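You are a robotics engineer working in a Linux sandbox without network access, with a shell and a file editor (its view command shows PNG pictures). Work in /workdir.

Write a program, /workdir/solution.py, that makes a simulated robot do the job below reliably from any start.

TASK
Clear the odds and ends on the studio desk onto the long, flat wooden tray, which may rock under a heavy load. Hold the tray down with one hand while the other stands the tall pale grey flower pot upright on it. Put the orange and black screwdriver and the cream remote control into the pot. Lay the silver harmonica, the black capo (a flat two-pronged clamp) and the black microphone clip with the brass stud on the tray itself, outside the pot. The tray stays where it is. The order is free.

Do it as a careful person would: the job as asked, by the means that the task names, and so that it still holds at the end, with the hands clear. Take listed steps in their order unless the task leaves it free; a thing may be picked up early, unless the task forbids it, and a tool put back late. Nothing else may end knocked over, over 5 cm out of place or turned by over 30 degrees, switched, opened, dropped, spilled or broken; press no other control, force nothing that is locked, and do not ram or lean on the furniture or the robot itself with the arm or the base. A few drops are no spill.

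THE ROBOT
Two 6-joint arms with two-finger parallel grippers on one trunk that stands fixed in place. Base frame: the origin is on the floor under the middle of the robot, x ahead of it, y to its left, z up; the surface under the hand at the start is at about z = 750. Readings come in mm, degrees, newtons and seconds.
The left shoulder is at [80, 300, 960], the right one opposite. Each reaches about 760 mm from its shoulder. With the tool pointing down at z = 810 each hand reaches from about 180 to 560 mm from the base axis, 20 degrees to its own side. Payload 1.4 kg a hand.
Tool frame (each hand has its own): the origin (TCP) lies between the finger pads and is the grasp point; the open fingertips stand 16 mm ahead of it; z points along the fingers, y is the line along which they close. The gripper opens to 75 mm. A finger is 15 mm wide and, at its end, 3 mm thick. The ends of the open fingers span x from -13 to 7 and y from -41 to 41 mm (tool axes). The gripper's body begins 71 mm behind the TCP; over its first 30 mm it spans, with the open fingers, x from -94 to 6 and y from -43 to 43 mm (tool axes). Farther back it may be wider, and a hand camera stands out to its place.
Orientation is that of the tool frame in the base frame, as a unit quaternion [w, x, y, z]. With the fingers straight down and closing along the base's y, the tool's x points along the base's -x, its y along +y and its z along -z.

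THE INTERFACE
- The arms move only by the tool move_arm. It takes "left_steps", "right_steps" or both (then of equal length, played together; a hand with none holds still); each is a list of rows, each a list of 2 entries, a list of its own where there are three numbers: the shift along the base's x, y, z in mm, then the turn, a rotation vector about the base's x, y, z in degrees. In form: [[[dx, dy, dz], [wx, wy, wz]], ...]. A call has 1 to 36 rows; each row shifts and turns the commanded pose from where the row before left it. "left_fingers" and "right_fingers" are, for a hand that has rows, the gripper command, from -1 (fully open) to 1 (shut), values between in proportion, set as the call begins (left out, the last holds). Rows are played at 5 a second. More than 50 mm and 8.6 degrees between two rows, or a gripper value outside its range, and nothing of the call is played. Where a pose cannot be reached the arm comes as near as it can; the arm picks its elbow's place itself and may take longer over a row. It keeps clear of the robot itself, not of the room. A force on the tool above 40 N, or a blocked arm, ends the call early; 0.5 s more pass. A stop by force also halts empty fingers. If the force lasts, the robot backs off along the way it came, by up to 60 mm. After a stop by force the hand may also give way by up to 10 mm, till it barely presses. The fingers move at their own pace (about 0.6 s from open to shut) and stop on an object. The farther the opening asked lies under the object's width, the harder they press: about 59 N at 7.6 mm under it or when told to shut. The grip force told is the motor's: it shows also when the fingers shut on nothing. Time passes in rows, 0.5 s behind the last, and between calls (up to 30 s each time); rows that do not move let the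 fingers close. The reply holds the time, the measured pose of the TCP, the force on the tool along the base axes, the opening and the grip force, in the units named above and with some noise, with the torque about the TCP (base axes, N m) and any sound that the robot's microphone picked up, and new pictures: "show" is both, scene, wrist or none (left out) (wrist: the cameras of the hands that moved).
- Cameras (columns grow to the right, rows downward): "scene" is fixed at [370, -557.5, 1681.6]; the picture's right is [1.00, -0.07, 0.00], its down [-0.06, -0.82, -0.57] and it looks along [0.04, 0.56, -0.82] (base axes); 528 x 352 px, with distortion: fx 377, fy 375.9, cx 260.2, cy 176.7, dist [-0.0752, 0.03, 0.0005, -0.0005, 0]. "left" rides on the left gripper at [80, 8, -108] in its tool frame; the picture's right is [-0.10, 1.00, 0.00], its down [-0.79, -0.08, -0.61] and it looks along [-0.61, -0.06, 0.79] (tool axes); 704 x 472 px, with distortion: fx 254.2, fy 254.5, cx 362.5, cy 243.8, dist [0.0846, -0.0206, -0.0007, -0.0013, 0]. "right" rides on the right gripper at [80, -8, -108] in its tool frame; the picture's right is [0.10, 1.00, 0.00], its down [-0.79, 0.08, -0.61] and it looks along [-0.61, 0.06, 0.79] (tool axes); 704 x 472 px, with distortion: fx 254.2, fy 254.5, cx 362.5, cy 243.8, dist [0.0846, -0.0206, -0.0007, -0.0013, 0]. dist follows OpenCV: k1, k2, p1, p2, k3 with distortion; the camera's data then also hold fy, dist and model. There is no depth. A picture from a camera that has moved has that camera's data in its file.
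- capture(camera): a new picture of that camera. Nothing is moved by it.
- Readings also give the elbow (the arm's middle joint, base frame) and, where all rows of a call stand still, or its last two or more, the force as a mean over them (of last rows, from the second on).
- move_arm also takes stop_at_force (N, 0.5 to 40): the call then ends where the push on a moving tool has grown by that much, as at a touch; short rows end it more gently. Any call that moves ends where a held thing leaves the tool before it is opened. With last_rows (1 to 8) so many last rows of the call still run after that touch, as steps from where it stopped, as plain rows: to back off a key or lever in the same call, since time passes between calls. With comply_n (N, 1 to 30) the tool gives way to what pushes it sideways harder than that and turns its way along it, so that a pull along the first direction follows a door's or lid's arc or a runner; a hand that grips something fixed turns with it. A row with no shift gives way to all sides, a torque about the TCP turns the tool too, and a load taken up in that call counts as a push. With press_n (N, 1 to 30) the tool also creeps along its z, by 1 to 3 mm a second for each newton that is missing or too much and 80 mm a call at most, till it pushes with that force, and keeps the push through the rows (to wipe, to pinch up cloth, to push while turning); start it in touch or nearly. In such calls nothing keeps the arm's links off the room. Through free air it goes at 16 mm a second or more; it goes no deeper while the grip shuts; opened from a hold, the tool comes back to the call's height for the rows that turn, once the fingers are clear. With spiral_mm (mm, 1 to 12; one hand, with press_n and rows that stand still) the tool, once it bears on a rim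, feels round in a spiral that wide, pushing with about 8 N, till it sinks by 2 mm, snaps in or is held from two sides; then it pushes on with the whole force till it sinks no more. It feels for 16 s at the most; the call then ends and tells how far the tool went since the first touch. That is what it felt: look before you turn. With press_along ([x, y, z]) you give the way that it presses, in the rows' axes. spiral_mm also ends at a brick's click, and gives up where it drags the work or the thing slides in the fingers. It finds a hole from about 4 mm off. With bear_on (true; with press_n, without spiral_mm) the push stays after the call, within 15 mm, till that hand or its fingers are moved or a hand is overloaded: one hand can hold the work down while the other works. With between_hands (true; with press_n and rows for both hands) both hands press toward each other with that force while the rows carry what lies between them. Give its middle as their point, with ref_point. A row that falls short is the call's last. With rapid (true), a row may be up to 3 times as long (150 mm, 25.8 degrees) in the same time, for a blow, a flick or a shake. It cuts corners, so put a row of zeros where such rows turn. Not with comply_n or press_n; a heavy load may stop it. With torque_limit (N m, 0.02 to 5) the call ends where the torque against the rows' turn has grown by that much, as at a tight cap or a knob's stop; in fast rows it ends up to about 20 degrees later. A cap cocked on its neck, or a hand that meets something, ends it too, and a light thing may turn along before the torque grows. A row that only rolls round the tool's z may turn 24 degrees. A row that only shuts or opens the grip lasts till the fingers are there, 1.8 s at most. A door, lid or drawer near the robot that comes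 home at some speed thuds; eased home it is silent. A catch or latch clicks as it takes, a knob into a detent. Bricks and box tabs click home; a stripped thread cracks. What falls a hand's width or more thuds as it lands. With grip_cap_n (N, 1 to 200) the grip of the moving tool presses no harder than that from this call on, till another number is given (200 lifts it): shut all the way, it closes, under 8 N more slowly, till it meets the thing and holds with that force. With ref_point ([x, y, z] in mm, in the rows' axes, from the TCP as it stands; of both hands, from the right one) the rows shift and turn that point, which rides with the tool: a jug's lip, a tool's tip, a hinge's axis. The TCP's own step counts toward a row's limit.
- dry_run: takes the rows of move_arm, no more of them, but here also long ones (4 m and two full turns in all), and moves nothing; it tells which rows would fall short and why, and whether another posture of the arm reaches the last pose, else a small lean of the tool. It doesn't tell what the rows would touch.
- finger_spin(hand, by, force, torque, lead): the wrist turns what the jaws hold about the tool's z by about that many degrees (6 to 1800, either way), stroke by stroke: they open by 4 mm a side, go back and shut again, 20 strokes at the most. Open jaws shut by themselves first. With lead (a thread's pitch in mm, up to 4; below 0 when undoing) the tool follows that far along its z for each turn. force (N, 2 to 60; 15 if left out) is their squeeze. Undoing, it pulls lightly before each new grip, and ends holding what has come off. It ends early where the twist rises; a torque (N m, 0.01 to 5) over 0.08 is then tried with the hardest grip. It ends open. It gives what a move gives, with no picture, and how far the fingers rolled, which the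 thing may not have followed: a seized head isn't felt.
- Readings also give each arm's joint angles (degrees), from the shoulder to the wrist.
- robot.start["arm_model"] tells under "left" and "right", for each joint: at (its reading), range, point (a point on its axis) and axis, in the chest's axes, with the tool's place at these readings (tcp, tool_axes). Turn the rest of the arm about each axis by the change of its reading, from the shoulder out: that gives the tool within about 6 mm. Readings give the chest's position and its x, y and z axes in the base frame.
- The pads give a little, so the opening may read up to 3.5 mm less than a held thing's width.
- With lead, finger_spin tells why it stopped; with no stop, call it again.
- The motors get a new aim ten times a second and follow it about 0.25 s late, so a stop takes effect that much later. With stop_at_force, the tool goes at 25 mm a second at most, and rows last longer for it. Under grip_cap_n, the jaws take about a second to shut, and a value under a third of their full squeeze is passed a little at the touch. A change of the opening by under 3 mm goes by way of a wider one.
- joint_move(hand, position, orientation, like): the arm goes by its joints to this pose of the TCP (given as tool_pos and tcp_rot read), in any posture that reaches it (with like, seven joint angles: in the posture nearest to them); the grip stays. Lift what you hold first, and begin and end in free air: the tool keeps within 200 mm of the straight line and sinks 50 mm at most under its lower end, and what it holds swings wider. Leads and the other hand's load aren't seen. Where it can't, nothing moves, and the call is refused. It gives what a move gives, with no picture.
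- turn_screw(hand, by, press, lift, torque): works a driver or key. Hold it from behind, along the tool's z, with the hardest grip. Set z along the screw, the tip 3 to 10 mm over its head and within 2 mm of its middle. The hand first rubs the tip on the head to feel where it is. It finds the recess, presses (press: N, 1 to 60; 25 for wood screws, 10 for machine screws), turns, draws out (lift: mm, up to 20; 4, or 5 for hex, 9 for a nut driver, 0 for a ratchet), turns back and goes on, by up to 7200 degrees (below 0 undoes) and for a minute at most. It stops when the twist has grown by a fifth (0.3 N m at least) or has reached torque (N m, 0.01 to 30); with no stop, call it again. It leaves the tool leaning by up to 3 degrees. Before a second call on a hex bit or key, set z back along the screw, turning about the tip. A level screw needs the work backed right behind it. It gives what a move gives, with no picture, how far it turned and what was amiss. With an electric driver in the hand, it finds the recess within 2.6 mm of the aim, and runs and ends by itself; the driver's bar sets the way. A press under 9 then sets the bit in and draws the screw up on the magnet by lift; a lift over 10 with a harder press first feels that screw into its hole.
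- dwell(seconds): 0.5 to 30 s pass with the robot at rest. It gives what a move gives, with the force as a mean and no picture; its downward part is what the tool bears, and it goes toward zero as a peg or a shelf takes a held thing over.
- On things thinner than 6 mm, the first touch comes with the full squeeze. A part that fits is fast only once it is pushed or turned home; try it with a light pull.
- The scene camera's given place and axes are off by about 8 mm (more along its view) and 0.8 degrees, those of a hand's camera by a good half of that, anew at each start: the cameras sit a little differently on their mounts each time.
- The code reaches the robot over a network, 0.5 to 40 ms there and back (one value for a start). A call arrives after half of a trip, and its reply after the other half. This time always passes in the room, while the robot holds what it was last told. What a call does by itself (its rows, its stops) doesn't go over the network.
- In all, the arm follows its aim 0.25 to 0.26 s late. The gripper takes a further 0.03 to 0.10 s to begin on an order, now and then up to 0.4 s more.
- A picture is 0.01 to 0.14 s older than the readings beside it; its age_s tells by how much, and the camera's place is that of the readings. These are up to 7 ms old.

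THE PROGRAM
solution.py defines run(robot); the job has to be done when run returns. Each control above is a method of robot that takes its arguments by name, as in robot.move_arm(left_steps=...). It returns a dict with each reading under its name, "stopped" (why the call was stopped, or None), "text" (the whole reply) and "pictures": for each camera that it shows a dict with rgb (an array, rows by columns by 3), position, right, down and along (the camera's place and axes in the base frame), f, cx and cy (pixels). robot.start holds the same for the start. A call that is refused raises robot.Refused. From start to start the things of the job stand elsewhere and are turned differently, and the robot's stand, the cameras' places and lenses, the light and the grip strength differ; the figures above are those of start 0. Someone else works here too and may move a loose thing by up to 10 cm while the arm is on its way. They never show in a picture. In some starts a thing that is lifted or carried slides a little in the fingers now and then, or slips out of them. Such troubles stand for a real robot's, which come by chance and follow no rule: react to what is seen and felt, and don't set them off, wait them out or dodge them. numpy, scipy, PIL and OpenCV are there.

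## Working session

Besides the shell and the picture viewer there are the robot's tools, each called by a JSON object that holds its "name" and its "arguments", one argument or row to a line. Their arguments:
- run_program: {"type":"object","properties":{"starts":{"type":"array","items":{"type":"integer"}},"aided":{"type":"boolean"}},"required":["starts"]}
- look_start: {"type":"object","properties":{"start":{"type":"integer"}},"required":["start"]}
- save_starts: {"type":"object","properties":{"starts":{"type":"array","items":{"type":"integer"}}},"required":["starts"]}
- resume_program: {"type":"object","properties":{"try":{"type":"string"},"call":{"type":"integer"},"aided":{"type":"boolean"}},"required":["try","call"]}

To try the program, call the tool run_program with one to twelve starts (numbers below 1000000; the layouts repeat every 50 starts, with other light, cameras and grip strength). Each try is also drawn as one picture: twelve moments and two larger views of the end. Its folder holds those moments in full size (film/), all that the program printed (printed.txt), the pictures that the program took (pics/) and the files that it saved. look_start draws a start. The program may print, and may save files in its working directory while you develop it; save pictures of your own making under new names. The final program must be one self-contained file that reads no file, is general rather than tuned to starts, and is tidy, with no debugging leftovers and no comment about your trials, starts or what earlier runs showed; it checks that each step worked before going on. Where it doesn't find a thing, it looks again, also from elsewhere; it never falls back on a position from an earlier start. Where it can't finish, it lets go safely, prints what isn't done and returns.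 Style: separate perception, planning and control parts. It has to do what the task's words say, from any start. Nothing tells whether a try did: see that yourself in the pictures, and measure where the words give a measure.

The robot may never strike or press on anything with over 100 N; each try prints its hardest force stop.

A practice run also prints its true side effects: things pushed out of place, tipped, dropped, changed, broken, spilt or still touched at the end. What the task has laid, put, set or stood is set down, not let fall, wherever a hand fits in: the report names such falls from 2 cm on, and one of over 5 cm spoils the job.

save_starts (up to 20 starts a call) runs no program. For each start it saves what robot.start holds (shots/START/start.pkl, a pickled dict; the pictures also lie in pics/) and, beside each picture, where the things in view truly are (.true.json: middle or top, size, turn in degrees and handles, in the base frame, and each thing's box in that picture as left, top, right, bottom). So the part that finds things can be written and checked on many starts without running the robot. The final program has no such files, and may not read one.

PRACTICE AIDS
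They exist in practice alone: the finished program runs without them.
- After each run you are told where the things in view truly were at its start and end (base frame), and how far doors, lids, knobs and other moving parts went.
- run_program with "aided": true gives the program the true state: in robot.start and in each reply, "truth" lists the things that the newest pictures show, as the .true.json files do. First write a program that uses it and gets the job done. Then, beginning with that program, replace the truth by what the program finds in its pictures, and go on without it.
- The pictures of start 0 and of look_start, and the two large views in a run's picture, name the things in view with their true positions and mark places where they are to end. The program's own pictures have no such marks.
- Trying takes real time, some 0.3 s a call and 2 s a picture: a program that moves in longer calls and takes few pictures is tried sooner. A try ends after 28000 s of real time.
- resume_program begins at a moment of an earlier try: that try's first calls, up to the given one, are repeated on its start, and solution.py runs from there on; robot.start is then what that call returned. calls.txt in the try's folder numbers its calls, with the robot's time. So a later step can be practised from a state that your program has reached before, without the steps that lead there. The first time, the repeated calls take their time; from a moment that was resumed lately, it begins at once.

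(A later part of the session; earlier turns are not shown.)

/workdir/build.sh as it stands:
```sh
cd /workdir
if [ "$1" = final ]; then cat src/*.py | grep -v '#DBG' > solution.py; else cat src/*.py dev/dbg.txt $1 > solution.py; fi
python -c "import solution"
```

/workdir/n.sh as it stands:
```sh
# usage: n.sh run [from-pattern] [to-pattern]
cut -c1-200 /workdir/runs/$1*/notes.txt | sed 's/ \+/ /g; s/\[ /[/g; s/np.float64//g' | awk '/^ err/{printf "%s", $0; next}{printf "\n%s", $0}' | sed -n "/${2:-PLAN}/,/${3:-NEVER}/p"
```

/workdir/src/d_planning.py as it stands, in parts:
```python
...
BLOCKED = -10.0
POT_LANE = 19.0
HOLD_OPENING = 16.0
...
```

{"name": "run_program", "arguments": {
  "starts": [7,8,10,11],
  "aided": true
}}

```text
start 7: the program ran to its end; ended at 415 s after 175 calls; force stops 0; side effects: none; picture: runs/015_start7/film.png
truly, at the start (base frame, mm): capo middle [574.0, -98.0, 756.0], turned -90.0 degrees; keyboard tray middle [450.0, -60.0, 757.0], turned -90.0 degrees; flower pot middle [619.0, -233.0, 843.0], turned -88.0 degrees; cross screwdriver middle [580.0, 50.0, 765.0], turned -90.0 degrees; remote control middle [372.0, -380.0, 755.0], turned 169.0 degrees; harmonica middle [385.0, 219.0, 760.0], turned -90.0 degrees; microphone clip middle [591.0, 209.0, 765.0], turned -132.0 degrees; fourth a mini keyboard key middle [426.0, 307.0, 767.0], turned to -0.0 degrees (shut 0.0, open 3.0); fourth b mini keyboard key middle [429.0, 288.0, 767.0], turned to -0.0 degrees (shut 0.0, open 3.0); fourth a sharp mini keyboard key middle [448.0, 297.0, 773.0], turned to -0.0 degrees (shut 0.0, open 3.0); fourth g mini keyboard key middle [426.0, 325.0, 767.0], turned to -0.0 degrees (shut 0.0, open 3.0); fourth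 g sharp mini keyboard key middle [449.0, 315.0, 773.0], turned to -0.0 degrees (shut 0.0, open 3.0); fifth c mini keyboard key middle [431.0, 270.0, 767.0], turned to -0.0 degrees (shut 0.0, open 3.0); fourth f sharp mini keyboard key middle [450.0, 333.0, 773.0], turned to -0.0 degrees (shut 0.0, open 3.0); fourth f mini keyboard key middle [431.0, 344.0, 767.0], turned to -0.0 degrees (shut 0.0, open 3.0); fourth e mini keyboard key middle [431.0, 359.0, 767.0], turned to -0.0 degrees (shut 0.0, open 3.0)
truly, at the end (base frame, mm): capo middle [445.0, -220.0, 764.0], turned -89.0 degrees; keyboard tray middle [450.0, -60.0, 757.0], turned -90.0 degrees; flower pot middle [456.0, -102.0, 851.0], turned -89.0 degrees; cross screwdriver middle [476.0, -122.0, 865.0], turned 139.0 degrees; harmonica middle [461.0, 119.0, 768.0], turned -7.0 degrees; microphone clip middle [452.0, 50.0, 773.0], turned -103.0 degrees; fourth a mini keyboard key middle [426.0, 307.0, 767.0], turned to -0.0 degrees (shut 0.0, open 3.0); fourth b mini keyboard key middle [429.0, 288.0, 767.0], turned to -0.0 degrees (shut 0.0, open 3.0); fourth g mini keyboard key middle [426.0, 325.0, 767.0], turned to -0.0 degrees (shut 0.0, open 3.0); fifth c mini keyboard key middle [431.0, 270.0, 767.0], turned to -0.0 degrees (shut 0.0, open 3.0); fourth f mini keyboard key middle [431.0, 344.0, 767.0], turned to -0.0 degrees (shut 0.0, open 3.0); fourth a sharp mini keyboard key middle [448.0, 297.0, 773.0], turned to -0.0 degrees (shut 0.0, open 3.0); fourth g sharp mini keyboard key middle [449.0, 315.0, 773.0], turned to -0.0 degrees (shut 0.0, open 3.0); fourth e mini keyboard key middle [431.0, 359.0, 767.0], turned to -0.0 degrees (shut 0.0, open 3.0); fourth f sharp mini keyboard key middle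 [450.0, 333.0, 773.0], turned to -0.0 degrees (shut 0.0, open 3.0); fourth d mini keyboard key middle [428.0, 379.0, 767.0], turned to -0.0 degrees (shut 0.0, open 3.0)
truly, parts that move: fourth a mini keyboard key turns from 0 (shut) to 3 (open) degrees: -0 at the start, -0 to -0 on the way, -0 at the end; fourth b mini keyboard key turns from 0 (shut) to 3 (open) degrees: -0 at the start, -0 to -0 on the way, -0 at the end; fourth a sharp mini keyboard key turns from 0 (shut) to 3 (open) degrees: -0 at the start, -0 to -0 on the way, -0 at the end; fourth g mini keyboard key turns from 0 (shut) to 3 (open) degrees: -0 at the start, -0 to -0 on the way, -0 at the end; fourth g sharp mini keyboard key turns from 0 (shut) to 3 (open) degrees: -0 at the start, -0 to -0 on the way, -0 at the end; fifth c mini keyboard key turns from 0 (shut) to 3 (open) degrees: -0 at the start, -0 to -0 on the way, -0 at the end; fourth f sharp mini keyboard key turns from 0 (shut) to 3 (open) degrees: -0 at the start, -0 to -0 on the way, -0 at the end; fourth f mini keyboard key turns from 0 (shut) to 3 (open) degrees: -0 at the start, -0 to -0 on the way, -0 at the end
Trouble: the harmonica slipped out of the fingers.
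Trouble: a move was stopped in row 3 (left hand): the held thing left the tool.
Everything is on the tray.

start 8: the program ran to its end; ended at 384 s after 158 calls; force stops 0; side effects: none; picture: runs/015_start8/film.png
truly, at the start (base frame, mm): capo middle [574.0, -98.0, 756.0], turned -90.0 degrees; keyboard tray middle [450.0, -60.0, 757.0], turned -90.0 degrees; flower pot middle [620.0, -220.0, 843.0], turned -90.0 degrees; cross screwdriver middle [580.0, 50.0, 765.0], turned -90.0 degrees; remote control middle [379.0, -391.0, 755.0], turned 153.0 degrees; harmonica middle [385.0, 219.0, 760.0], turned -90.0 degrees; microphone clip middle [606.0, 211.0, 765.0], turned 143.0 degrees; fourth a mini keyboard key middle [426.0, 307.0, 767.0], turned to -0.0 degrees (shut 0.0, open 3.0); fourth b mini keyboard key middle [429.0, 288.0, 767.0], turned to -0.0 degrees (shut 0.0, open 3.0); fourth a sharp mini keyboard key middle [448.0, 297.0, 773.0], turned to -0.0 degrees (shut 0.0, open 3.0); fourth g mini keyboard key middle [426.0, 325.0, 767.0], turned to -0.0 degrees (shut 0.0, open 3.0); fourth g sharp mini keyboard key middle [449.0, 315.0, 773.0], turned to -0.0 degrees (shut 0.0, open 3.0); fifth c mini keyboard key middle [431.0, 270.0, 767.0], turned to -0.0 degrees (shut 0.0, open 3.0); fourth f sharp mini keyboard key middle [450.0, 333.0, 773.0], turned to -0.0 degrees (shut 0.0, open 3.0); fourth f mini keyboard key middle [431.0, 344.0, 767.0], turned to -0.0 degrees (shut 0.0, open 3.0); fourth e mini keyboard key middle [431.0, 359.0, 767.0], turned to -0.0 degrees (shut 0.0, open 3.0)
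truly, at the end (base frame, mm): capo middle [448.0, -221.0, 764.0], turned -89.0 degrees; keyboard tray middle [451.0, -60.0, 757.0], turned -90.0 degrees; flower pot middle [458.0, -101.0, 851.0], turned -91.0 degrees; cross screwdriver middle [485.0, -111.0, 864.0], turned 166.0 degrees; harmonica middle [462.0, 119.0, 768.0], turned 0.0 degrees; microphone clip middle [448.0, 48.0, 773.0], turned 114.0 degrees; fourth a mini keyboard key middle [426.0, 307.0, 767.0], turned to -0.0 degrees (shut 0.0, open 3.0); fourth b mini keyboard key middle [429.0, 288.0, 767.0], turned to -0.0 degrees (shut 0.0, open 3.0); fourth g mini keyboard key middle [426.0, 325.0, 767.0], turned to -0.0 degrees (shut 0.0, open 3.0); fifth c mini keyboard key middle [431.0, 270.0, 767.0], turned to -0.0 degrees (shut 0.0, open 3.0); fourth f mini keyboard key middle [431.0, 344.0, 767.0], turned to -0.0 degrees (shut 0.0, open 3.0); fourth a sharp mini keyboard key middle [448.0, 297.0, 773.0], turned to -0.0 degrees (shut 0.0, open 3.0); fourth g sharp mini keyboard key middle [449.0, 315.0, 773.0], turned to -0.0 degrees (shut 0.0, open 3.0); fourth e mini keyboard key middle [431.0, 359.0, 767.0], turned to -0.0 degrees (shut 0.0, open 3.0); fourth f sharp mini keyboard key middle [450.0, 333.0, 773.0], turned to -0.0 degrees (shut 0.0, open 3.0); fourth d mini keyboard key middle [428.0, 379.0, 767.0], turned to -0.0 degrees (shut 0.0, open 3.0)
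truly, parts that move: fourth a mini keyboard key turns from 0 (shut) to 3 (open) degrees: -0 at the start, -0 to -0 on the way, -0 at the end; fourth b mini keyboard key turns from 0 (shut) to 3 (open) degrees: -0 at the start, -0 to -0 on the way, -0 at the end; fourth a sharp mini keyboard key turns from 0 (shut) to 3 (open) degrees: -0 at the start, -0 to -0 on the way, -0 at the end; fourth g mini keyboard key turns from 0 (shut) to 3 (open) degrees: -0 at the start, -0 to -0 on the way, -0 at the end; fourth g sharp mini keyboard key turns from 0 (shut) to 3 (open) degrees: -0 at the start, -0 to -0 on the way, -0 at the end; fifth c mini keyboard key turns from 0 (shut) to 3 (open) degrees: -0 at the start, -0 to -0 on the way, -0 at the end; fourth f sharp mini keyboard key turns from 0 (shut) to 3 (open) degrees: -0 at the start, -0 to -0 on the way, -0 at the end; fourth f mini keyboard key turns from 0 (shut) to 3 (open) degrees: -0 at the start, -0 to -0 on the way, -0 at the end
Everything is on the tray.

start 10: the program ran to its end; ended at 371 s after 156 calls; force stops 0; side effects: none; picture: runs/015_start10/film.png
truly, at the start (base frame, mm): capo middle [574.0, -48.0, 756.0], turned -90.0 degrees; keyboard tray middle [450.0, -10.0, 757.0], turned -90.0 degrees; flower pot middle [620.0, -170.0, 843.0], turned -90.0 degrees; cross screwdriver middle [580.0, 100.0, 765.0], turned -90.0 degrees; remote control middle [385.0, -315.0, 755.0], turned 0.0 degrees; harmonica middle [367.0, 341.0, 760.0], turned -93.0 degrees; microphone clip middle [500.0, 252.0, 765.0], turned -90.0 degrees; stop key middle [471.0, -323.0, 779.0], slid to -0.0 (shut 0.0, open 3.0); fifth c mini keyboard key middle [431.0, 320.0, 767.0], turned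 to -0.0 degrees (shut 0.0, open 3.0); fourth b mini keyboard key middle [429.0, 338.0, 767.0], turned to -0.0 degrees (shut 0.0, open 3.0); fourth a sharp mini keyboard key middle [448.0, 347.0, 773.0], turned to -0.0 degrees (shut 0.0, open 3.0); play key middle [471.0, -351.0, 779.0], slid to -0.0 (shut 0.0, open 3.0); fourth a mini keyboard key middle [426.0, 357.0, 767.0], turned to -0.0 degrees (shut 0.0, open 3.0); fourth g sharp mini keyboard key middle [449.0, 365.0, 773.0], turned to -0.0 degrees (shut 0.0, open 3.0); fourth g mini keyboard key middle [426.0, 375.0, 767.0], turned to -0.0 degrees (shut 0.0, open 3.0); record key middle [471.0, -379.0, 779.0], slid to -0.0 (shut 0.0, open 3.0)
truly, at the end (base frame, mm): capo middle [459.0, -169.0, 764.0], turned -89.0 degrees; keyboard tray middle [451.0, -10.0, 757.0], turned -90.0 degrees; flower pot middle [460.0, -47.0, 851.0], turned -100.0 degrees; cross screwdriver middle [459.0, -52.0, 862.0], turned 165.0 degrees; harmonica middle [461.0, 170.0, 768.0], turned -4.0 degrees; microphone clip middle [447.0, 99.0, 773.0], turned -93.0 degrees; fifth c mini keyboard key middle [431.0, 320.0, 767.0], turned to -0.0 degrees (shut 0.0, open 3.0); fourth b mini keyboard key middle [429.0, 338.0, 767.0], turned to -0.0 degrees (shut 0.0, open 3.0); fourth a mini keyboard key middle [426.0, 357.0, 767.0], turned to -0.0 degrees (shut 0.0, open 3.0); stop key middle [471.0, -323.0, 779.0], slid to -0.0 (shut 0.0, open 3.0); fourth g mini keyboard key middle [426.0, 375.0, 767.0], turned to -0.0 degrees (shut 0.0, open 3.0); fourth a sharp mini keyboard key middle [448.0, 347.0, 773.0], turned to -0.0 degrees (shut 0.0, open 3.0); play key middle [471.0, -351.0, 779.0], slid to -0.0 (shut 0.0, open 3.0); fourth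 g sharp mini keyboard key middle [449.0, 365.0, 773.0], turned to -0.0 degrees (shut 0.0, open 3.0); fourth f mini keyboard key middle [431.0, 394.0, 767.0], turned to -0.0 degrees (shut 0.0, open 3.0); record key middle [471.0, -379.0, 779.0], slid to -0.0 (shut 0.0, open 3.0)
truly, parts that move: stop key slides from 0 (shut) to 3 (open) mm: -0 at the start, -0 to -0 on the way, -0 at the end; fifth c mini keyboard key turns from 0 (shut) to 3 (open) degrees: -0 at the start, -0 to -0 on the way, -0 at the end; fourth b mini keyboard key turns from 0 (shut) to 3 (open) degrees: -0 at the start, -0 to -0 on the way, -0 at the end; fourth a sharp mini keyboard key turns from 0 (shut) to 3 (open) degrees: -0 at the start, -0 to -0 on the way, -0 at the end; play key slides from 0 (shut) to 3 (open) mm: -0 at the start, -0 to -0 on the way, -0 at the end; fourth a mini keyboard key turns from 0 (shut) to 3 (open) degrees: -0 at the start, -0 to -0 on the way, -0 at the end; fourth g sharp mini keyboard key turns from 0 (shut) to 3 (open) degrees: -0 at the start, -0 to -0 on the way, -0 at the end; fourth g mini keyboard key turns from 0 (shut) to 3 (open) degrees: -0 at the start, -0 to -0 on the way, -0 at the end
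Everything is on the tray.

start 11: the program ran to its end; ended at 382 s after 162 calls; force stops 0; side effects: none; picture: runs/015_start11/film.png
truly, at the start (base frame, mm): capo middle [624.0, -48.0, 756.0], turned -90.0 degrees; keyboard tray middle [500.0, -10.0, 757.0], turned -90.0 degrees; flower pot middle [670.0, -170.0, 843.0], turned -90.0 degrees; cross screwdriver middle [624.0, 106.0, 765.0], turned -88.0 degrees; remote control middle [448.0, -345.0, 755.0], turned -174.0 degrees; harmonica middle [435.0, 269.0, 760.0], turned -90.0 degrees; microphone clip middle [550.0, 252.0, 765.0], turned -90.0 degrees; fifth c mini keyboard key middle [481.0, 320.0, 767.0], turned to -0.0 degrees (shut 0.0, open 3.0); fourth b mini keyboard key middle [479.0, 338.0, 767.0], turned to -0.0 degrees (shut 0.0, open 3.0); fourth a mini keyboard key middle [476.0, 357.0, 767.0], turned to -0.0 degrees (shut 0.0, open 3.0); fourth a sharp mini keyboard key middle [498.0, 347.0, 773.0], turned to -0.0 degrees (shut 0.0, open 3.0); fourth g mini keyboard key middle [476.0, 375.0, 767.0], turned to -0.0 degrees (shut 0.0, open 3.0); stop key middle [521.0, -323.0, 779.0], slid to -0.0 (shut 0.0, open 3.0); fourth g sharp mini keyboard key middle [499.0, 365.0, 773.0], turned to -0.0 degrees (shut 0.0, open 3.0); play key middle [521.0, -351.0, 779.0], slid to -0.0 (shut 0.0, open 3.0); fourth f mini keyboard key middle [481.0, 394.0, 767.0], turned to -0.0 degrees (shut 0.0, open 3.0)
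truly, at the end (base frame, mm): capo middle [498.0, -170.0, 764.0], turned -89.0 degrees; keyboard tray middle [501.0, -10.0, 757.0], turned -90.0 degrees; flower pot middle [503.0, -50.0, 851.0], turned -112.0 degrees; cross screwdriver middle [509.0, -51.0, 851.0], turned -154.0 degrees; harmonica middle [511.0, 168.0, 768.0], turned -1.0 degrees; microphone clip middle [499.0, 101.0, 773.0], turned -91.0 degrees; fifth c mini keyboard key middle [481.0, 320.0, 767.0], turned to -0.0 degrees (shut 0.0, open 3.0); fourth b mini keyboard key middle [479.0, 338.0, 767.0], turned to -0.0 degrees (shut 0.0, open 3.0); fourth a mini keyboard key middle [476.0, 357.0, 767.0], turned to -0.0 degrees (shut 0.0, open 3.0); fourth g mini keyboard key middle [477.0, 375.0, 767.0], turned to -0.0 degrees (shut 0.0, open 3.0); fourth a sharp mini keyboard key middle [499.0, 347.0, 773.0], turned to -0.0 degrees (shut 0.0, open 3.0); fourth g sharp mini keyboard key middle [499.0, 365.0, 773.0], turned to -0.0 degrees (shut 0.0, open 3.0); fourth f mini keyboard key middle [481.0, 394.0, 767.0], turned to -0.0 degrees (shut 0.0, open 3.0); stop key middle [521.0, -323.0, 779.0], slid to -0.0 (shut 0.0, open 3.0); fourth f sharp mini keyboard key middle [500.0, 383.0, 773.0], turned to -0.0 degrees (shut 0.0, open 3.0); sixth g piano key middle [356.0, -315.0, 668.0], turned to -0.0 degrees (shut 0.0, open 4.0)
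truly, parts that move: fifth c mini keyboard key turns from 0 (shut) to 3 (open) degrees: -0 at the start, -0 to -0 on the way, -0 at the end; fourth b mini keyboard key turns from 0 (shut) to 3 (open) degrees: -0 at the start, -0 to -0 on the way, -0 at the end; fourth a mini keyboard key turns from 0 (shut) to 3 (open) degrees: -0 at the start, -0 to -0 on the way, -0 at the end; fourth a sharp mini keyboard key turns from 0 (shut) to 3 (open) degrees: -0 at the start, -0 to -0 on the way, -0 at the end; fourth g mini keyboard key turns from 0 (shut) to 3 (open) degrees: -0 at the start, -0 to -0 on the way, -0 at the end; stop key slides from 0 (shut) to 3 (open) mm: -0 at the start, -0 to -0 on the way, -0 at the end; fourth g sharp mini keyboard key turns from 0 (shut) to 3 (open) degrees: -0 at the start, -0 to -0 on the way, -0 at the end; play key slides from 0 (shut) to 3 (open) mm: -0 at the start, -0 to -0 on the way, -0 at the end
Everything is on the tray.
```

```bash
cd /workdir; sh s.sh 015 | cut -c1-420; sh n.sh 015_start11 "PLAN flow" "PLAN remo" | cut -c1-190
```

```text
== 015_start10
 flow:.74 scre:.76 remo:.86 harm:.66(4,1) capo:.74 micr:.73 <pot place 30.0 49 [1, 6, 1]>
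 harm c7.1 l0/37 z[.0 .0 -1.0] ->[-180 11 8.] harm:.85 harm:.85 harm:.90
 micr c5.2 l1/73 z[.0 .0 -1.0] ->[-110 -1 8.] micr:.94 micr:.93 micr:.75
 capo c7.1 r0/75 z[.64 -.01 -.77] ->[160 -1 8.] capo:.80 capo:.77 PK[1,-2,-9]t10 PK[2,-2,-6]t6 capo:.88 <pot place 30.0 31 [1, 6, 1]>
 flow c.7 r8/40 z[.23 .45 -.86] ->[30 19 8.] flow:.84 flow:.82 flow:.85
 remo c7.8 r0/54 z[-.01 -.17 -.98] ->[38 21 97.] remo:.01 remo:.02(1,-4) <inpot 0.0000 0.0698>
 scre c.7 l0/54 z[.06 -.35 -.94] ->[50 37 118.] scre:.97 scre:.98 <#138 stopped in row 7 (left hand): the force on the tool changed by as much as was asked; the commanded p> <#139 stopped in row 5 (left hand): the force on the tool changed by as much as was asked; the commanded p> PK[-14,5,-2]t-9 <inpot 0.0715 0.1005> flow:.89(4,-2) harm:.85 micr:.89 capo:.88
== 015_start11
 flow:.76 scre:.70 remo:.69 harm:.70 capo:.72 micr:.69 <pot place 30.0 47 [1, 5, 2]>
 harm c3.4 l0/48 z[.0 .0 -1.0] ->[-180 11 8.] harm:.92 harm:.91 harm:.88
 micr c5.2 l1/73 z[.0 .0 -1.0] ->[-110 -1 8.] micr:.92 micr:.91 micr:.73
 capo c6.9 r0/75 z[.64 .0 -.77] ->[160 -1 8.] capo:.82 capo:.75 capo:.82 <pot place 30.0 31 [1, 5, 2]>
 flow c1.3 r7/40 z[.45 .46 -.76] ->[30 19 8.] flow:.82
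 flow c1.7 r7/40 z[.49 .51 -.71] ->[30 19 8.] flow:.76 flow:.70(4,1) PK[-11,-8,-5]t0 PK[-10,-8,-1]t-1 flow:.80
 remo c5.4 r1/54 z[.05 -.34 -.94] ->[38 17 88.] remo:.90 remo:.91(4,-0) <inpot 0.0000 0.0810>
 scre c1.8 l0/54 z[.17 -.17 -.97] ->[38 33 122.] scre:.95 scre:.95 <#145 stopped in row 1 (left hand): the force on the tool changed by as much as was asked; the commanded p> PK[-9,-2,0]t-6 <inpot 0.0821 0.1354> flow:.88(4,0) harm:.90 micr:.88 capo:.82
== 015_start7
 flow:.77 scre:.75 remo:.88 harm:.73 capo:.79 micr:.69 <pot place 30.0 49 [1, 3, 1]>
 harm c3.5 l0/48 z[.0 .0 -1.0] ->[-180 11 8.] harm:.92 harm:.92 <TROUBLE the harmonica slipped out of the fingers> <#17 stopped in row 3 (left hand): the held thing left the tool; the commanded pose is now the measured o> <TROUBLE a move was stopped in row 3 (left hand): the held thing left the tool> <search harmonica> harm:.80
 harm c3.5 l0/48 z[.0 .0 -1.0] ->[-180 11 8.] harm:.94 harm:.94 harm:.89
 micr c5.1 l0/70 z[.25 -.24 -.94] ->[-110 -1 8.] micr:.87 micr:.85 micr:.81
 capo c6.6 r0/75 z[.34 .0 -.94] ->[160 -1 8.] capo:.93 capo:.91 capo:.85 <pot place 30.0 33 [1, 3, 1]>
 flow c.7 r8/40 z[.23 .45 -.86] ->[30 19 8.] flow:.82 flow:.82 flow:.85(1,-4)
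 remo c4.6 r0/54 z[.1 .49 -.87] ->[46 27 88.] remo:.06 remo:.06 <inpot 0.0000 0.0502>
 scre c1.1 l0/54 z[.07 -.34 -.94] ->[57 29 124.] scre:.97 scre:.97 <inpot 0.0542 0.1687> flow:.86 harm:.84 micr:.84 capo:.84
== 015_start8
 flow:.74 scre:.68 remo:.73 harm:.73 capo:.72 micr:.67 <pot place 30.0 50 [1, 3, 1]>
 harm c3.4 l0/48 z[.0 .0 -1.0] ->[-180 11 8.] harm:.92 harm:.91 harm:.84(4,1)
 micr c5.0 l0/70 z[.17 .09 -.98] ->[-110 -1 8.] micr:.90 micr:.89 micr:.88
 capo c7.0 r0/75 z[.64 .0 -.77] ->[160 -1 8.] capo:.81 capo:.82(1,4) capo:.78 <pot place 30.0 32 [1, 3, 1]>
 flow c.7 r8/40 z[.23 .45 -.86] ->[30 19 8.] flow:.78 flow:.81 flow:.83
 remo c3.0 r0/54 z[.24 .44 -.87] ->[42 30 88.] remo:.99 remo:.00(0,-6) PK[-2,6,-2]t1 <inpot 0.0000 0.0880>
 scre c1.0 l0/54 z[.07 -.35 -.94] ->[53 32 124.] scre:.94 scre:.95 <inpot 0.0652 0.1823> flow:.83 harm:.92 micr:.92 capo:.85
PLAN flower pot c1.3 right grip7 op40 [608.4 -125.2 918. ] z [0.45, 0.46, -0.76] -> [30. 19. 8.] [455.2 4.6 925. ] [0.45, 0.46, -0.76]
 #69 t166 r n5 {'fingers': -0.07} [469.2 -161.3 825.2] F [0.49, -0.36, -2.02] w 40.0 0.1 
 #70 t170 r n14 [606.3 -124.1 974.9] F [-11.2, -1.42, -3.52] w 40.0 0.0 pic  err [0.8 -1.4 2. ] 0.6
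 #71 t171 l n1 [278.4 290.3 964.2] F [1.33, -0.69, 0.14] w 75.2 0.1 pic 
 seen flower pot [677.8 -155.9 750.8] 0 q0.82 off [2.7 -2.3 0.8] -73 tilt 0 @ 71
PLAN flower pot c1.7 right grip7 op40 [620.4 -117. 917.3] z [0.49, 0.51, -0.71] -> [30. 19. 8.] [454.8 4.1 924.5] [0.49, 0.51, -0.71]
 #72 t174 r n2 [615.6 -116.5 962.8] F [5.43, 1.47, 1.24] w 40.0 0.0 pic  err [-1.9 -1.9 -9.4] 1.4
 #73 t175 l n1 [278.6 290.4 964.3] F [0.99, -0.49, -0.15] w 75.2 0.1 pic 
 seen flower pot [678.5 -155.1 751. ] 0 q0.76 off [3.5 -1.5 1. ] -73 tilt 0 @ 73
 #74 t179 l n5 {'fingers': 0.57} [277.8 289.7 964.5] F [0.29, -0.11, -0.49] w 15.5 0.1 
 #75 t183 l n18 [551.1 130.1 830. ] F [-12.6, 5.3, -0.1] w 15.5 0.1  err [4.2 -0.3 -0.2] 0.6
 #76 t184 l n6 [547.3 129.4 791.2] F [2.1, -0.2, 1.5] w 15.5 0.1  err [0.4 -1. 4. ] 0.1
 #77 t186 l n6 [546.4 131.3 776.6] F [1.3, -0.1, 3.3] w 15.4 0.1  err [-0.5 0.8 1.4] 0.2
 #78 t187 l n2 [546.4 131. 776.3] F [0.1, 0.2, 3.6] w 15.4 0.0 
 #79 t189 l n5 {'press_n': 6.0, 's_along': [0.0, 0.0, -1.0], 'bear_on': 1.0} [546.1 130.8 775.4] F [-1.5, 0.44, 6.75] w 15.4 0.1 left_still pressing with=6
 #80 t190 r n1 [620. -113.3 958.8] F [10.86, 2.54, 2.1] w 40.0 0.2 pic left_still pressing with=6 err [1. 1.2 1.4] 0.7
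 seen flower pot [679.2 -152.5 750. ] 0 q0.70 off [4.2 1.1 0. ] -73 tilt 0 @ 80
 #81 t191 r n3 [621.2 -110.6 948.8] F [-6.4, -1.6, -0.1] w 40.0 0.0 left_still pressing with=6 err [0.7 1.9 6.3] 0.6
 #82 t193 r n5 [620.3 -114.5 926.9] F [-8.7, -1.5, -1.2] w 40.0 0.1 left_still pressing with=6 err [-1. -1.4 -1.7] 0.2
 #83 t194 r n3 [623.9 -113.3 917.5] F [0.8, 0.9, 2.0] w 40.0 0.0 left_still pressing with=6 err [1.9 0.4 1.9] 0.3
 #84 t196 r n5 {'fingers': 1.0} [623.8 -112.8 917.1] F [1.01, 0.19, 2.44] w 8.2 50.3 left_still pressing with=6
 #85 t197 r n5 [624.8 -111.7 920.3] F [10.3, 1.8, -1.7] w 8.3 50.3 left_still pressing with=6 err [1. 1.1 3.2] 0.8
 #86 t199 r n7 [617.8 -112.7 959.2] F [-5.3, -1.1, -8.9] w 8.3 50.0 left_still pressing with=6 err [-1.6 -1.1 -4.2] 0.6
 #87 t200 r n1 [617.8 -112.6 959.4] F [-3.3, -0.64, -8.64] w 8.3 50.3 pic left_still pressing with=6
 peek true-model [-11.4 -7.9 -5. ] yaw 68 tilt 1 1 foot 786.0 792 @ 87
 #88 t206 r n24 [455.2 4.6 954.5] F [6.2, 3.8, -4.1] w 8.7 50.2 left_still pressing with=6 err [0.3 0.5 -5. ] 0.7
 #89 t207 r n3 [454.3 3.9 940.7] F [3.4, 1.6, -5.0] w 8.7 50.1 left_still pressing with=6 err [-0.5 -0.1 1.1] 0.2
 #90 t211 r n17 [448.9 3.3 927.3] F [-1.0, 0.2, 3.5] w 8.2 50.0 left_still pressing with=6 err [-5.9 -0.8 2.8] 1.1
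 #91 t212 r n2 [449. 3.3 927.1] F [0.3, -1.0, 5.2] w 8.2 50.0 left_still pressing with=6
 #92 t213 r n1 [449. 3.3 927.1] F [0.67, -0.56, 4.82] w 8.2 50.1 pic left_still pressing with=6
 peek true-model [-9.6 -8.1 -1.1] yaw 69 tilt 0 1 foot 758.0 759 @ 92
 #93 t215 r n5 {'fingers': 0.04} [449.2 2.8 927.5] F [-0.02, 0.04, 0.05] w 36.0 0.0 left_still pressing with=6
 #94 t217 r n6 [458.7 4.8 975.5] F [6.1, 3.6, -0.2] w 36.0 0.0 left_still pressing with=6 err [3.9 0.7 -4. ] 1.4
 #95 t220 l n7 [543.3 133. 802.5] F [-0.1, -0.2, -4.1] w 15.5 0.1  err [-5.9 2.1 -27.5] 1.7
 #96 t221 l n4 [549. 130.1 829.5] F [-2.0, 1.6, -1.9] w 15.5 0.0  err [-0.2 -0.7 -0.5] 0.1
 #97 t225 l n18 [281.7 290.4 965.1] F [2.8, -1.3, 0.9] w 15.5 0.1  err [1.7 0.4 5.1] 0.5
 #98 t227 l n5 {'fingers': -1.0} [281.4 290.5 965.4] F [2.85, -0.61, 1.09] w 75.1 0.0 
 #99 t234 r n36 [490.4 -65.9 993.8] F [-7.2, -1.5, -3.9] w 36.0 0.1 
 #100 t235 r n36 [495.3 -73.3 995.5] F [-7.8, -2.6, -3.5] w 36.0 0.0  err [1.7 -1.3 1. ] 0.3
 #101 t238 r n5 {'fingers': -1.0} [494.8 -72.6 996.1] F [0.12, 0.05, 0.03] w 75.2 0.1 
 #102 t239 r n1 [494.8 -72.7 996.1] F [-0.2, -0.06, 0.01] w 75.2 0.1 pic 
 #103 t240 l n1 [281. 290.7 965.2] F [2.36, -0.44, 0.8] w 75.1 0.0 pic 
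 #104 t241 r n1 [494.8 -72.7 996.1] F [0.0, 0.37, 0.12] w 75.2 0.1 pic 
 seen flower pot [497.9 -45.7 759.5] 0 q0.80 off [2.7 -0.7 1.5] -68 tilt 0 @ 104
 #105 t242 l n1 [280.9 290.7 965.2] F [2.14, -0.28, 0.85] w 75.1 0.0 pic 
 #106 t244 r n1 [494.8 -72.7 996.1] F [0.12, 0.23, -0.11] w 75.2 0.0 pic 
PLAN remote control c5.4 right grip1 op54 [439.7 -299. 766.3] z [0.05, -0.34, -0.94] -> [38. 17. 88.] [517.2 -40.5 883.9] [0.62, 0.17, -0.77]
```

View /workdir/runs/015_start11/film.png

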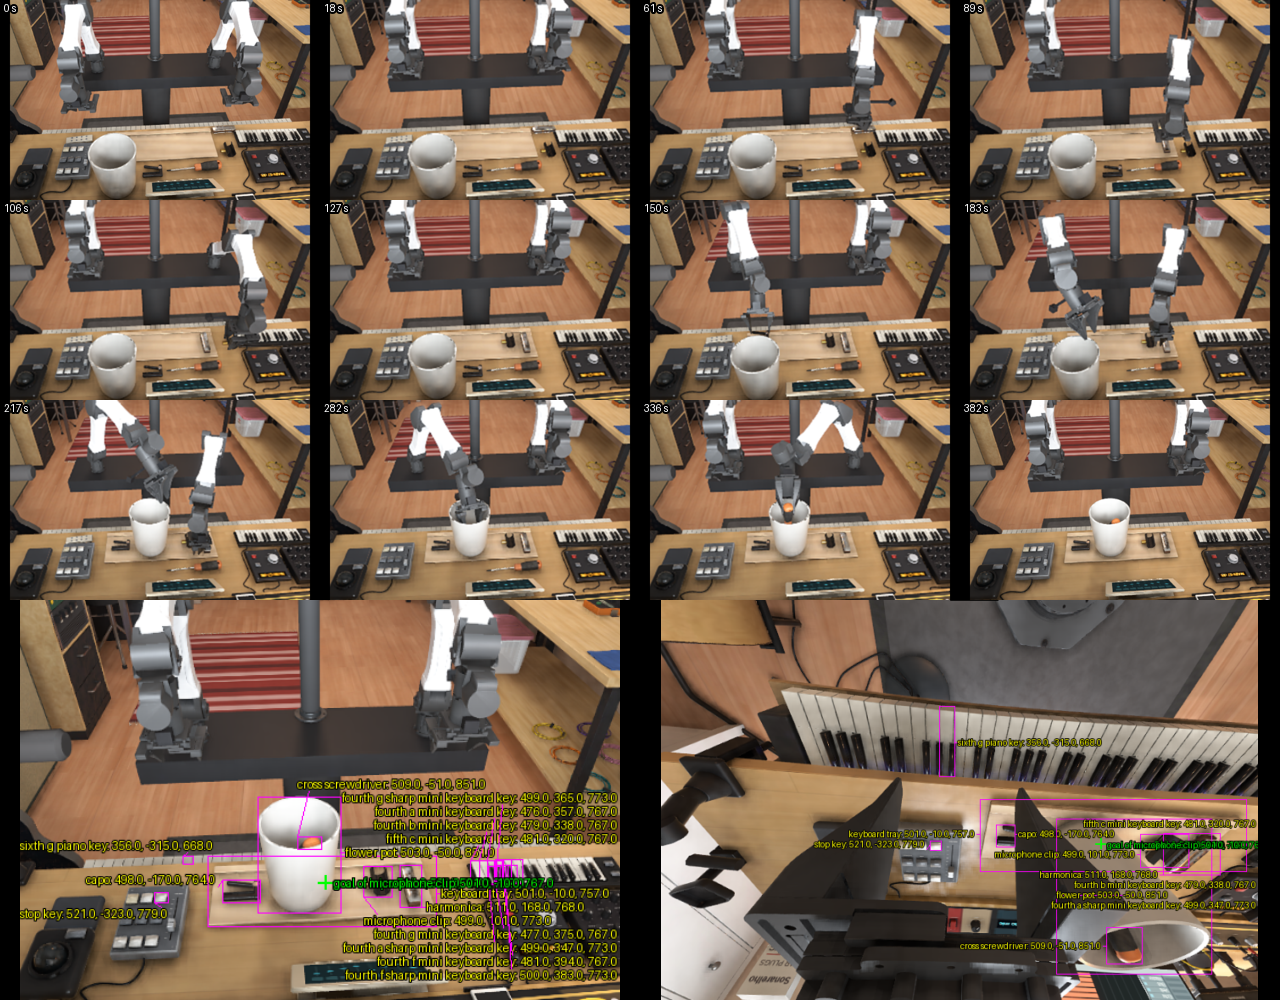

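```bash
cd /workdir && sed -i 's/^POT_LANE = 19.0/POT_LANE = 24.0/' src/d_planning.py && sh build.sh && python - <<'E'
from dev.ed import sub
sub('/workdir/s.sh',"re.sub(r'.*?(stopped|sound|heard)',r'\\1',l,count=1)[:100]","('touch' if 'as was asked' in l else re.sub(r'.*?(stopped|sound|heard)',r'\\1',l,count=1)[:70])")
E
```

```text
(no output)
```

{"name": "run_program", "arguments": {
  "starts": [12,21,29,33],
  "aided": true
}}

```text
start 12: the program ran to its end; ended at 516 s after 215 calls; force stops 0; side effects: none; picture: runs/016_start12/film.png
truly, at the start (base frame, mm): capo middle [624.0, -48.0, 756.0], turned -90.0 degrees; keyboard tray middle [500.0, -10.0, 757.0], turned -90.0 degrees; flower pot middle [670.0, -170.0, 843.0], turned -90.0 degrees; cross screwdriver middle [630.0, 100.0, 765.0], turned -90.0 degrees; remote control middle [434.0, -413.0, 755.0], turned 25.0 degrees; harmonica middle [435.0, 269.0, 760.0], turned -90.0 degrees; microphone clip middle [568.0, 263.0, 765.0], turned 179.0 degrees; fifth c mini keyboard key middle [481.0, 320.0, 767.0], turned to -0.0 degrees (shut 0.0, open 3.0); fourth b mini keyboard key middle [479.0, 338.0, 767.0], turned to -0.0 degrees (shut 0.0, open 3.0); fourth a mini keyboard key middle [476.0, 357.0, 767.0], turned to -0.0 degrees (shut 0.0, open 3.0); fourth a sharp mini keyboard key middle [498.0, 347.0, 773.0], turned to -0.0 degrees (shut 0.0, open 3.0); fourth g mini keyboard key middle [476.0, 375.0, 767.0], turned to -0.0 degrees (shut 0.0, open 3.0); stop key middle [521.0, -323.0, 779.0], slid to -0.0 (shut 0.0, open 3.0); fourth g sharp mini keyboard key middle [499.0, 365.0, 773.0], turned to -0.0 degrees (shut 0.0, open 3.0); play key middle [521.0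, -351.0, 779.0], slid to -0.0 (shut 0.0, open 3.0); fourth f mini keyboard key middle [481.0, 394.0, 767.0], turned to -0.0 degrees (shut 0.0, open 3.0)
truly, at the end (base frame, mm): capo middle [500.0, -172.0, 764.0], turned -90.0 degrees; keyboard tray middle [501.0, -10.0, 757.0], turned -90.0 degrees; flower pot middle [510.0, -48.0, 851.0], turned -97.0 degrees; cross screwdriver middle [598.0, 27.0, 765.0], turned -89.0 degrees; harmonica middle [511.0, 170.0, 768.0], turned -2.0 degrees; microphone clip middle [498.0, 100.0, 773.0], turned 178.0 degrees; fifth c mini keyboard key middle [481.0, 320.0, 767.0], turned to -0.0 degrees (shut 0.0, open 3.0); fourth b mini keyboard key middle [479.0, 338.0, 767.0], turned to -0.0 degrees (shut 0.0, open 3.0); fourth a mini keyboard key middle [476.0, 357.0, 767.0], turned to -0.0 degrees (shut 0.0, open 3.0); fourth g mini keyboard key middle [476.0, 375.0, 767.0], turned to -0.0 degrees (shut 0.0, open 3.0); fourth a sharp mini keyboard key middle [498.0, 347.0, 773.0], turned to -0.0 degrees (shut 0.0, open 3.0); fourth f mini keyboard key middle [481.0, 394.0, 767.0], turned to -0.0 degrees (shut 0.0, open 3.0); fourth g sharp mini keyboard key middle [499.0, 365.0, 773.0], turned to -0.0 degrees (shut 0.0, open 3.0); sixth g piano key middle [356.0, -315.0, 668.0], turned to -0.0 degrees (shut 0.0, open 4.0); sixth f piano key middle [364.0, -290.0, 669.0], turned to -0.0 degrees (shut 0.0, open 4.0); stop key middle [521.0, -323.0, 779.0], slid to -0.0 (shut 0.0, open 3.0)
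truly, parts that move: fifth c mini keyboard key turns from 0 (shut) to 3 (open) degrees: -0 at the start, -0 to -0 on the way, -0 at the end; fourth b mini keyboard key turns from 0 (shut) to 3 (open) degrees: -0 at the start, -0 to -0 on the way, -0 at the end; fourth a mini keyboard key turns from 0 (shut) to 3 (open) degrees: -0 at the start, -0 to -0 on the way, -0 at the end; fourth a sharp mini keyboard key turns from 0 (shut) to 3 (open) degrees: -0 at the start, -0 to -0 on the way, -0 at the end; fourth g mini keyboard key turns from 0 (shut) to 3 (open) degrees: -0 at the start, -0 to -0 on the way, -0 at the end; stop key slides from 0 (shut) to 3 (open) mm: -0 at the start, -0 to -0 on the way, -0 at the end; fourth g sharp mini keyboard key turns from 0 (shut) to 3 (open) degrees: -0 at the start, -0 to -0 on the way, -0 at the end; play key slides from 0 (shut) to 3 (open) mm: -0 at the start, -0 to -0 on the way, -0 at the end
Trouble: no hand can take the screwdriver from where it seems to be.
Trouble: the fingers did not get down beside the screwdriver.
Trouble: the fingers did not get down beside the screwdriver.
Trouble: the fingers did not get down beside the screwdriver.
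Trouble: the fingers did not get down beside the screwdriver.
Trouble: no hand can take the screwdriver from where it seems to be.
Trouble: no hand can take the screwdriver from where it seems to be.
Trouble: no hand can take the screwdriver from where it seems to be.
Not done: screwdriver.

start 21: the program ran to its end; ended at 385 s after 161 calls; force stops 0; side effects: none; picture: runs/016_start21/film.png
truly, at the start (base frame, mm): capo middle [624.0, -48.0, 756.0], turned -90.0 degrees; keyboard tray middle [500.0, -10.0, 757.0], turned -90.0 degrees; flower pot middle [670.0, -170.0, 843.0], turned -90.0 degrees; cross screwdriver middle [630.0, 100.0, 765.0], turned -90.0 degrees; remote control middle [435.0, -315.0, 755.0], turned 0.0 degrees; harmonica middle [435.0, 269.0, 760.0], turned -90.0 degrees; microphone clip middle [508.0, 251.0, 765.0], turned 1.0 degrees; fifth c mini keyboard key middle [481.0, 320.0, 767.0], turned to -0.0 degrees (shut 0.0, open 3.0); fourth b mini keyboard key middle [479.0, 338.0, 767.0], turned to -0.0 degrees (shut 0.0, open 3.0); fourth a mini keyboard key middle [476.0, 357.0, 767.0], turned to -0.0 degrees (shut 0.0, open 3.0); fourth a sharp mini keyboard key middle [498.0, 347.0, 773.0], turned to -0.0 degrees (shut 0.0, open 3.0); stop key middle [521.0, -323.0, 779.0], slid to -0.0 (shut 0.0, open 3.0); fourth g mini keyboard key middle [476.0, 375.0, 767.0], turned to -0.0 degrees (shut 0.0, open 3.0); fourth g sharp mini keyboard key middle [499.0, 365.0, 773.0], turned to -0.0 degrees (shut 0.0, open 3.0); play key middle [521.0, -351.0, 779.0], slid to -0.0 (shut 0.0, open 3.0); fourth f mini keyboard key middle [481.0, 394.0, 767.0], turned to -0.0 degrees (shut 0.0, open 3.0)
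truly, at the end (base frame, mm): capo middle [503.0, -170.0, 764.0], turned -91.0 degrees; keyboard tray middle [501.0, -10.0, 757.0], turned -90.0 degrees; flower pot middle [510.0, -52.0, 851.0], turned -108.0 degrees; cross screwdriver middle [509.0, -67.0, 864.0], turned 178.0 degrees; harmonica middle [505.0, 171.0, 768.0], turned -179.0 degrees; microphone clip middle [540.0, 60.0, 773.0], turned 0.0 degrees; fifth c mini keyboard key middle [482.0, 320.0, 767.0], turned to -0.0 degrees (shut 0.0, open 3.0); fourth b mini keyboard key middle [480.0, 337.0, 767.0], turned to -0.0 degrees (shut 0.0, open 3.0); fourth a mini keyboard key middle [477.0, 357.0, 767.0], turned to -0.0 degrees (shut 0.0, open 3.0); fourth g mini keyboard key middle [477.0, 375.0, 767.0], turned to -0.0 degrees (shut 0.0, open 3.0); sixth f piano key middle [364.0, -290.0, 669.0], turned to -0.0 degrees (shut 0.0, open 4.0); sixth e piano key middle [364.0, -269.0, 669.0], turned to -0.0 degrees (shut 0.0, open 4.0); stop key middle [521.0, -323.0, 779.0], slid to -0.0 (shut 0.0, open 3.0); sixth g piano key middle [356.0, -315.0, 668.0], turned to -0.0 degrees (shut 0.0, open 4.0); sixth d piano key middle [356.0, -244.0, 668.0], turned to -0.0 degrees (shut 0.0, open 4.0); sixth f sharp piano key middle [406.0, -303.0, 682.0], turned to -0.0 degrees (shut 0.0, open 4.0)
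truly, parts that move: fifth c mini keyboard key turns from 0 (shut) to 3 (open) degrees: -0 at the start, -0 to -0 on the way, -0 at the end; fourth b mini keyboard key turns from 0 (shut) to 3 (open) degrees: -0 at the start, -0 to -0 on the way, -0 at the end; fourth a mini keyboard key turns from 0 (shut) to 3 (open) degrees: -0 at the start, -0 to -0 on the way, -0 at the end; fourth a sharp mini keyboard key turns from 0 (shut) to 3 (open) degrees: -0 at the start, -0 to -0 on the way, -0 at the end; stop key slides from 0 (shut) to 3 (open) mm: -0 at the start, -0 to -0 on the way, -0 at the end; fourth g mini keyboard key turns from 0 (shut) to 3 (open) degrees: -0 at the start, -0 to -0 on the way, -0 at the end; fourth g sharp mini keyboard key turns from 0 (shut) to 3 (open) degrees: -0 at the start, -0 to -0 on the way, -0 at the end; play key slides from 0 (shut) to 3 (open) mm: -0 at the start, -0 to -0 on the way, -0 at the end
Everything is on the tray.

start 29: the program ran to its end; ended at 365 s after 158 calls; force stops 0; side effects: none; picture: runs/016_start29/film.png
truly, at the start (base frame, mm): capo middle [624.0, -48.0, 756.0], turned -90.0 degrees; keyboard tray middle [500.0, -10.0, 757.0], turned -90.0 degrees; flower pot middle [670.0, -170.0, 843.0], turned -90.0 degrees; cross screwdriver middle [630.0, 100.0, 765.0], turned -90.0 degrees; remote control middle [435.0, -315.0, 755.0], turned 0.0 degrees; harmonica middle [435.0, 269.0, 760.0], turned -90.0 degrees; microphone clip middle [657.0, 258.0, 765.0], turned -55.0 degrees; fifth c mini keyboard key middle [481.0, 320.0, 767.0], turned to -0.0 degrees (shut 0.0, open 3.0); fourth b mini keyboard key middle [479.0, 338.0, 767.0], turned to -0.0 degrees (shut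 0.0, open 3.0); fourth a mini keyboard key middle [476.0, 357.0, 767.0], turned to -0.0 degrees (shut 0.0, open 3.0); fourth a sharp mini keyboard key middle [498.0, 347.0, 773.0], turned to -0.0 degrees (shut 0.0, open 3.0); fourth g mini keyboard key middle [476.0, 375.0, 767.0], turned to -0.0 degrees (shut 0.0, open 3.0); fourth g sharp mini keyboard key middle [499.0, 365.0, 773.0], turned to -0.0 degrees (shut 0.0, open 3.0); stop key middle [521.0, -323.0, 779.0], slid to -0.0 (shut 0.0, open 3.0); play key middle [521.0, -351.0, 779.0], slid to -0.0 (shut 0.0, open 3.0); fourth f mini keyboard key middle [481.0, 394.0, 767.0], turned to -0.0 degrees (shut 0.0, open 3.0)
truly, at the end (base frame, mm): capo middle [498.0, -169.0, 764.0], turned -90.0 degrees; keyboard tray middle [501.0, -10.0, 757.0], turned -90.0 degrees; flower pot middle [506.0, -52.0, 851.0], turned -96.0 degrees; cross screwdriver middle [505.0, -50.0, 862.0], turned -176.0 degrees; harmonica middle [514.0, 170.0, 768.0], turned -1.0 degrees; microphone clip middle [505.0, 98.0, 773.0], turned -84.0 degrees; fifth c mini keyboard key middle [481.0, 320.0, 767.0], turned to -0.0 degrees (shut 0.0, open 3.0); fourth b mini keyboard key middle [479.0, 338.0, 767.0], turned to -0.0 degrees (shut 0.0, open 3.0); fourth a mini keyboard key middle [476.0, 357.0, 767.0], turned to -0.0 degrees (shut 0.0, open 3.0); fourth g mini keyboard key middle [476.0, 375.0, 767.0], turned to -0.0 degrees (shut 0.0, open 3.0); fourth a sharp mini keyboard key middle [498.0, 347.0, 773.0], turned to -0.0 degrees (shut 0.0, open 3.0); fourth g sharp mini keyboard key middle [499.0, 365.0, 773.0], turned to -0.0 degrees (shut 0.0, open 3.0); fourth f mini keyboard key middle [481.0, 394.0, 767.0], turned to -0.0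 degrees (shut 0.0, open 3.0); fourth f sharp mini keyboard key middle [500.0, 383.0, 773.0], turned to -0.0 degrees (shut 0.0, open 3.0); fourth e mini keyboard key middle [481.0, 409.0, 767.0], turned to -0.0 degrees (shut 0.0, open 3.0); third c piano key middle [364.0, 275.0, 669.0], turned to -0.0 degrees (shut 0.0, open 4.0)
truly, parts that move: fifth c mini keyboard key turns from 0 (shut) to 3 (open) degrees: -0 at the start, -0 to -0 on the way, -0 at the end; fourth b mini keyboard key turns from 0 (shut) to 3 (open) degrees: -0 at the start, -0 to -0 on the way, -0 at the end; fourth a mini keyboard key turns from 0 (shut) to 3 (open) degrees: -0 at the start, -0 to -0 on the way, -0 at the end; fourth a sharp mini keyboard key turns from 0 (shut) to 3 (open) degrees: -0 at the start, -0 to -0 on the way, -0 at the end; fourth g mini keyboard key turns from 0 (shut) to 3 (open) degrees: -0 at the start, -0 to -0 on the way, -0 at the end; fourth g sharp mini keyboard key turns from 0 (shut) to 3 (open) degrees: -0 at the start, -0 to -0 on the way, -0 at the end; stop key slides from 0 (shut) to 3 (open) mm: -0 at the start, -0 to -0 on the way, -0 at the end; play key slides from 0 (shut) to 3 (open) mm: -0 at the start, -0 to -0 on the way, -0 at the end
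Everything is on the tray.

start 33: the program ran to its end; ended at 447 s after 180 calls; force stops 0; side effects: none; picture: runs/016_start33/film.png
truly, at the start (base frame, mm): capo middle [574.0, -48.0, 756.0], turned -90.0 degrees; keyboard tray middle [450.0, -10.0, 757.0], turned -90.0 degrees; flower pot middle [620.0, -170.0, 843.0], turned -90.0 degrees; cross screwdriver middle [571.0, 118.0, 765.0], turned 97.0 degrees; remote control middle [384.0, -342.0, 755.0], turned -173.0 degrees; harmonica middle [385.0, 269.0, 760.0], turned -90.0 degrees; microphone clip middle [479.0, 261.0, 765.0], turned 174.0 degrees; fifth c mini keyboard key middle [431.0, 320.0, 767.0], turned to -0.0 degrees (shut 0.0, open 3.0); fourth b mini keyboard key middle [429.0, 338.0, 767.0], turned to -0.0 degrees (shut 0.0, open 3.0); stop key middle [471.0, -323.0, 779.0], slid to -0.0 (shut 0.0, open 3.0); fourth a sharp mini keyboard key middle [448.0, 347.0, 773.0], turned to -0.0 degrees (shut 0.0, open 3.0); fourth a mini keyboard key middle [426.0, 357.0, 767.0], turned to -0.0 degrees (shut 0.0, open 3.0); play key middle [471.0, -351.0, 779.0], slid to -0.0 (shut 0.0, open 3.0); fourth g sharp mini keyboard key middle [449.0, 365.0, 773.0], turned to -0.0 degrees (shut 0.0, open 3.0); fourth g mini keyboard key middle [426.0, 375.0, 767.0], turned to -0.0 degrees (shut 0.0, open 3.0); record key middle [471.0, -379.0, 779.0], slid to -0.0 (shut 0.0, open 3.0)
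truly, at the end (base frame, mm): capo middle [461.0, 16.0, 764.0], turned -2.0 degrees; keyboard tray middle [451.0, -10.0, 757.0], turned -90.0 degrees; flower pot middle [457.0, -99.0, 851.0], turned -104.0 degrees; cross screwdriver middle [589.0, 93.0, 765.0], turned 96.0 degrees; remote control middle [458.0, -100.0, 792.0], turned 96.0 degrees; harmonica middle [462.0, 170.0, 768.0], turned -1.0 degrees; microphone clip middle [452.0, 99.0, 773.0], turned -172.0 degrees; fifth c mini keyboard key middle [431.0, 320.0, 767.0], turned to -0.0 degrees (shut 0.0, open 3.0); fourth b mini keyboard key middle [429.0, 338.0, 767.0], turned to -0.0 degrees (shut 0.0, open 3.0); fourth a mini keyboard key middle [426.0, 357.0, 767.0], turned to -0.0 degrees (shut 0.0, open 3.0); fourth g mini keyboard key middle [426.0, 375.0, 767.0], turned to -0.0 degrees (shut 0.0, open 3.0); fourth a sharp mini keyboard key middle [448.0, 347.0, 773.0], turned to -0.0 degrees (shut 0.0, open 3.0); fourth g sharp mini keyboard key middle [449.0, 365.0, 773.0], turned to -0.0 degrees (shut 0.0, open 3.0); fourth f mini keyboard key middle [431.0, 394.0, 767.0], turned to -0.0 degrees (shut 0.0, open 3.0); stop key middle [471.0, -323.0, 779.0], slid to -0.0 (shut 0.0, open 3.0); fourth f sharp mini keyboard key middle [450.0, 383.0, 773.0], turned to -0.0 degrees (shut 0.0, open 3.0)
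truly, parts that move: fifth c mini keyboard key turns from 0 (shut) to 3 (open) degrees: -0 at the start, -0 to -0 on the way, -0 at the end; fourth b mini keyboard key turns from 0 (shut) to 3 (open) degrees: -0 at the start, -0 to -0 on the way, -0 at the end; stop key slides from 0 (shut) to 3 (open) mm: -0 at the start, -0 to -0 on the way, -0 at the end; fourth a sharp mini keyboard key turns from 0 (shut) to 3 (open) degrees: -0 at the start, -0 to -0 on the way, -0 at the end; fourth a mini keyboard key turns from 0 (shut) to 3 (open) degrees: -0 at the start, -0 to -0 on the way, -0 at the end; play key slides from 0 (shut) to 3 (open) mm: -0 at the start, -0 to -0 on the way, -0 at the end; fourth g sharp mini keyboard key turns from 0 (shut) to 3 (open) degrees: -0 at the start, -0 to -0 on the way, -0 at the end; fourth g mini keyboard key turns from 0 (shut) to 3 (open) degrees: -0 at the start, -0 to -0 on the way, -0 at the end
Trouble: no hand can take the screwdriver from where it seems to be.
Trouble: no hand can take the screwdriver from where it seems to be.
Trouble: no hand can take the screwdriver from where it seems to be.
Trouble: no hand can take the screwdriver from where it seems to be.
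Trouble: no hand can take the screwdriver from where it seems to be.
Trouble: no hand can take the screwdriver from where it seems to be.
Trouble: no hand can take the screwdriver from where it seems to be.
Trouble: no hand can take the screwdriver from where it seems to be.
Not done: screwdriver.
```

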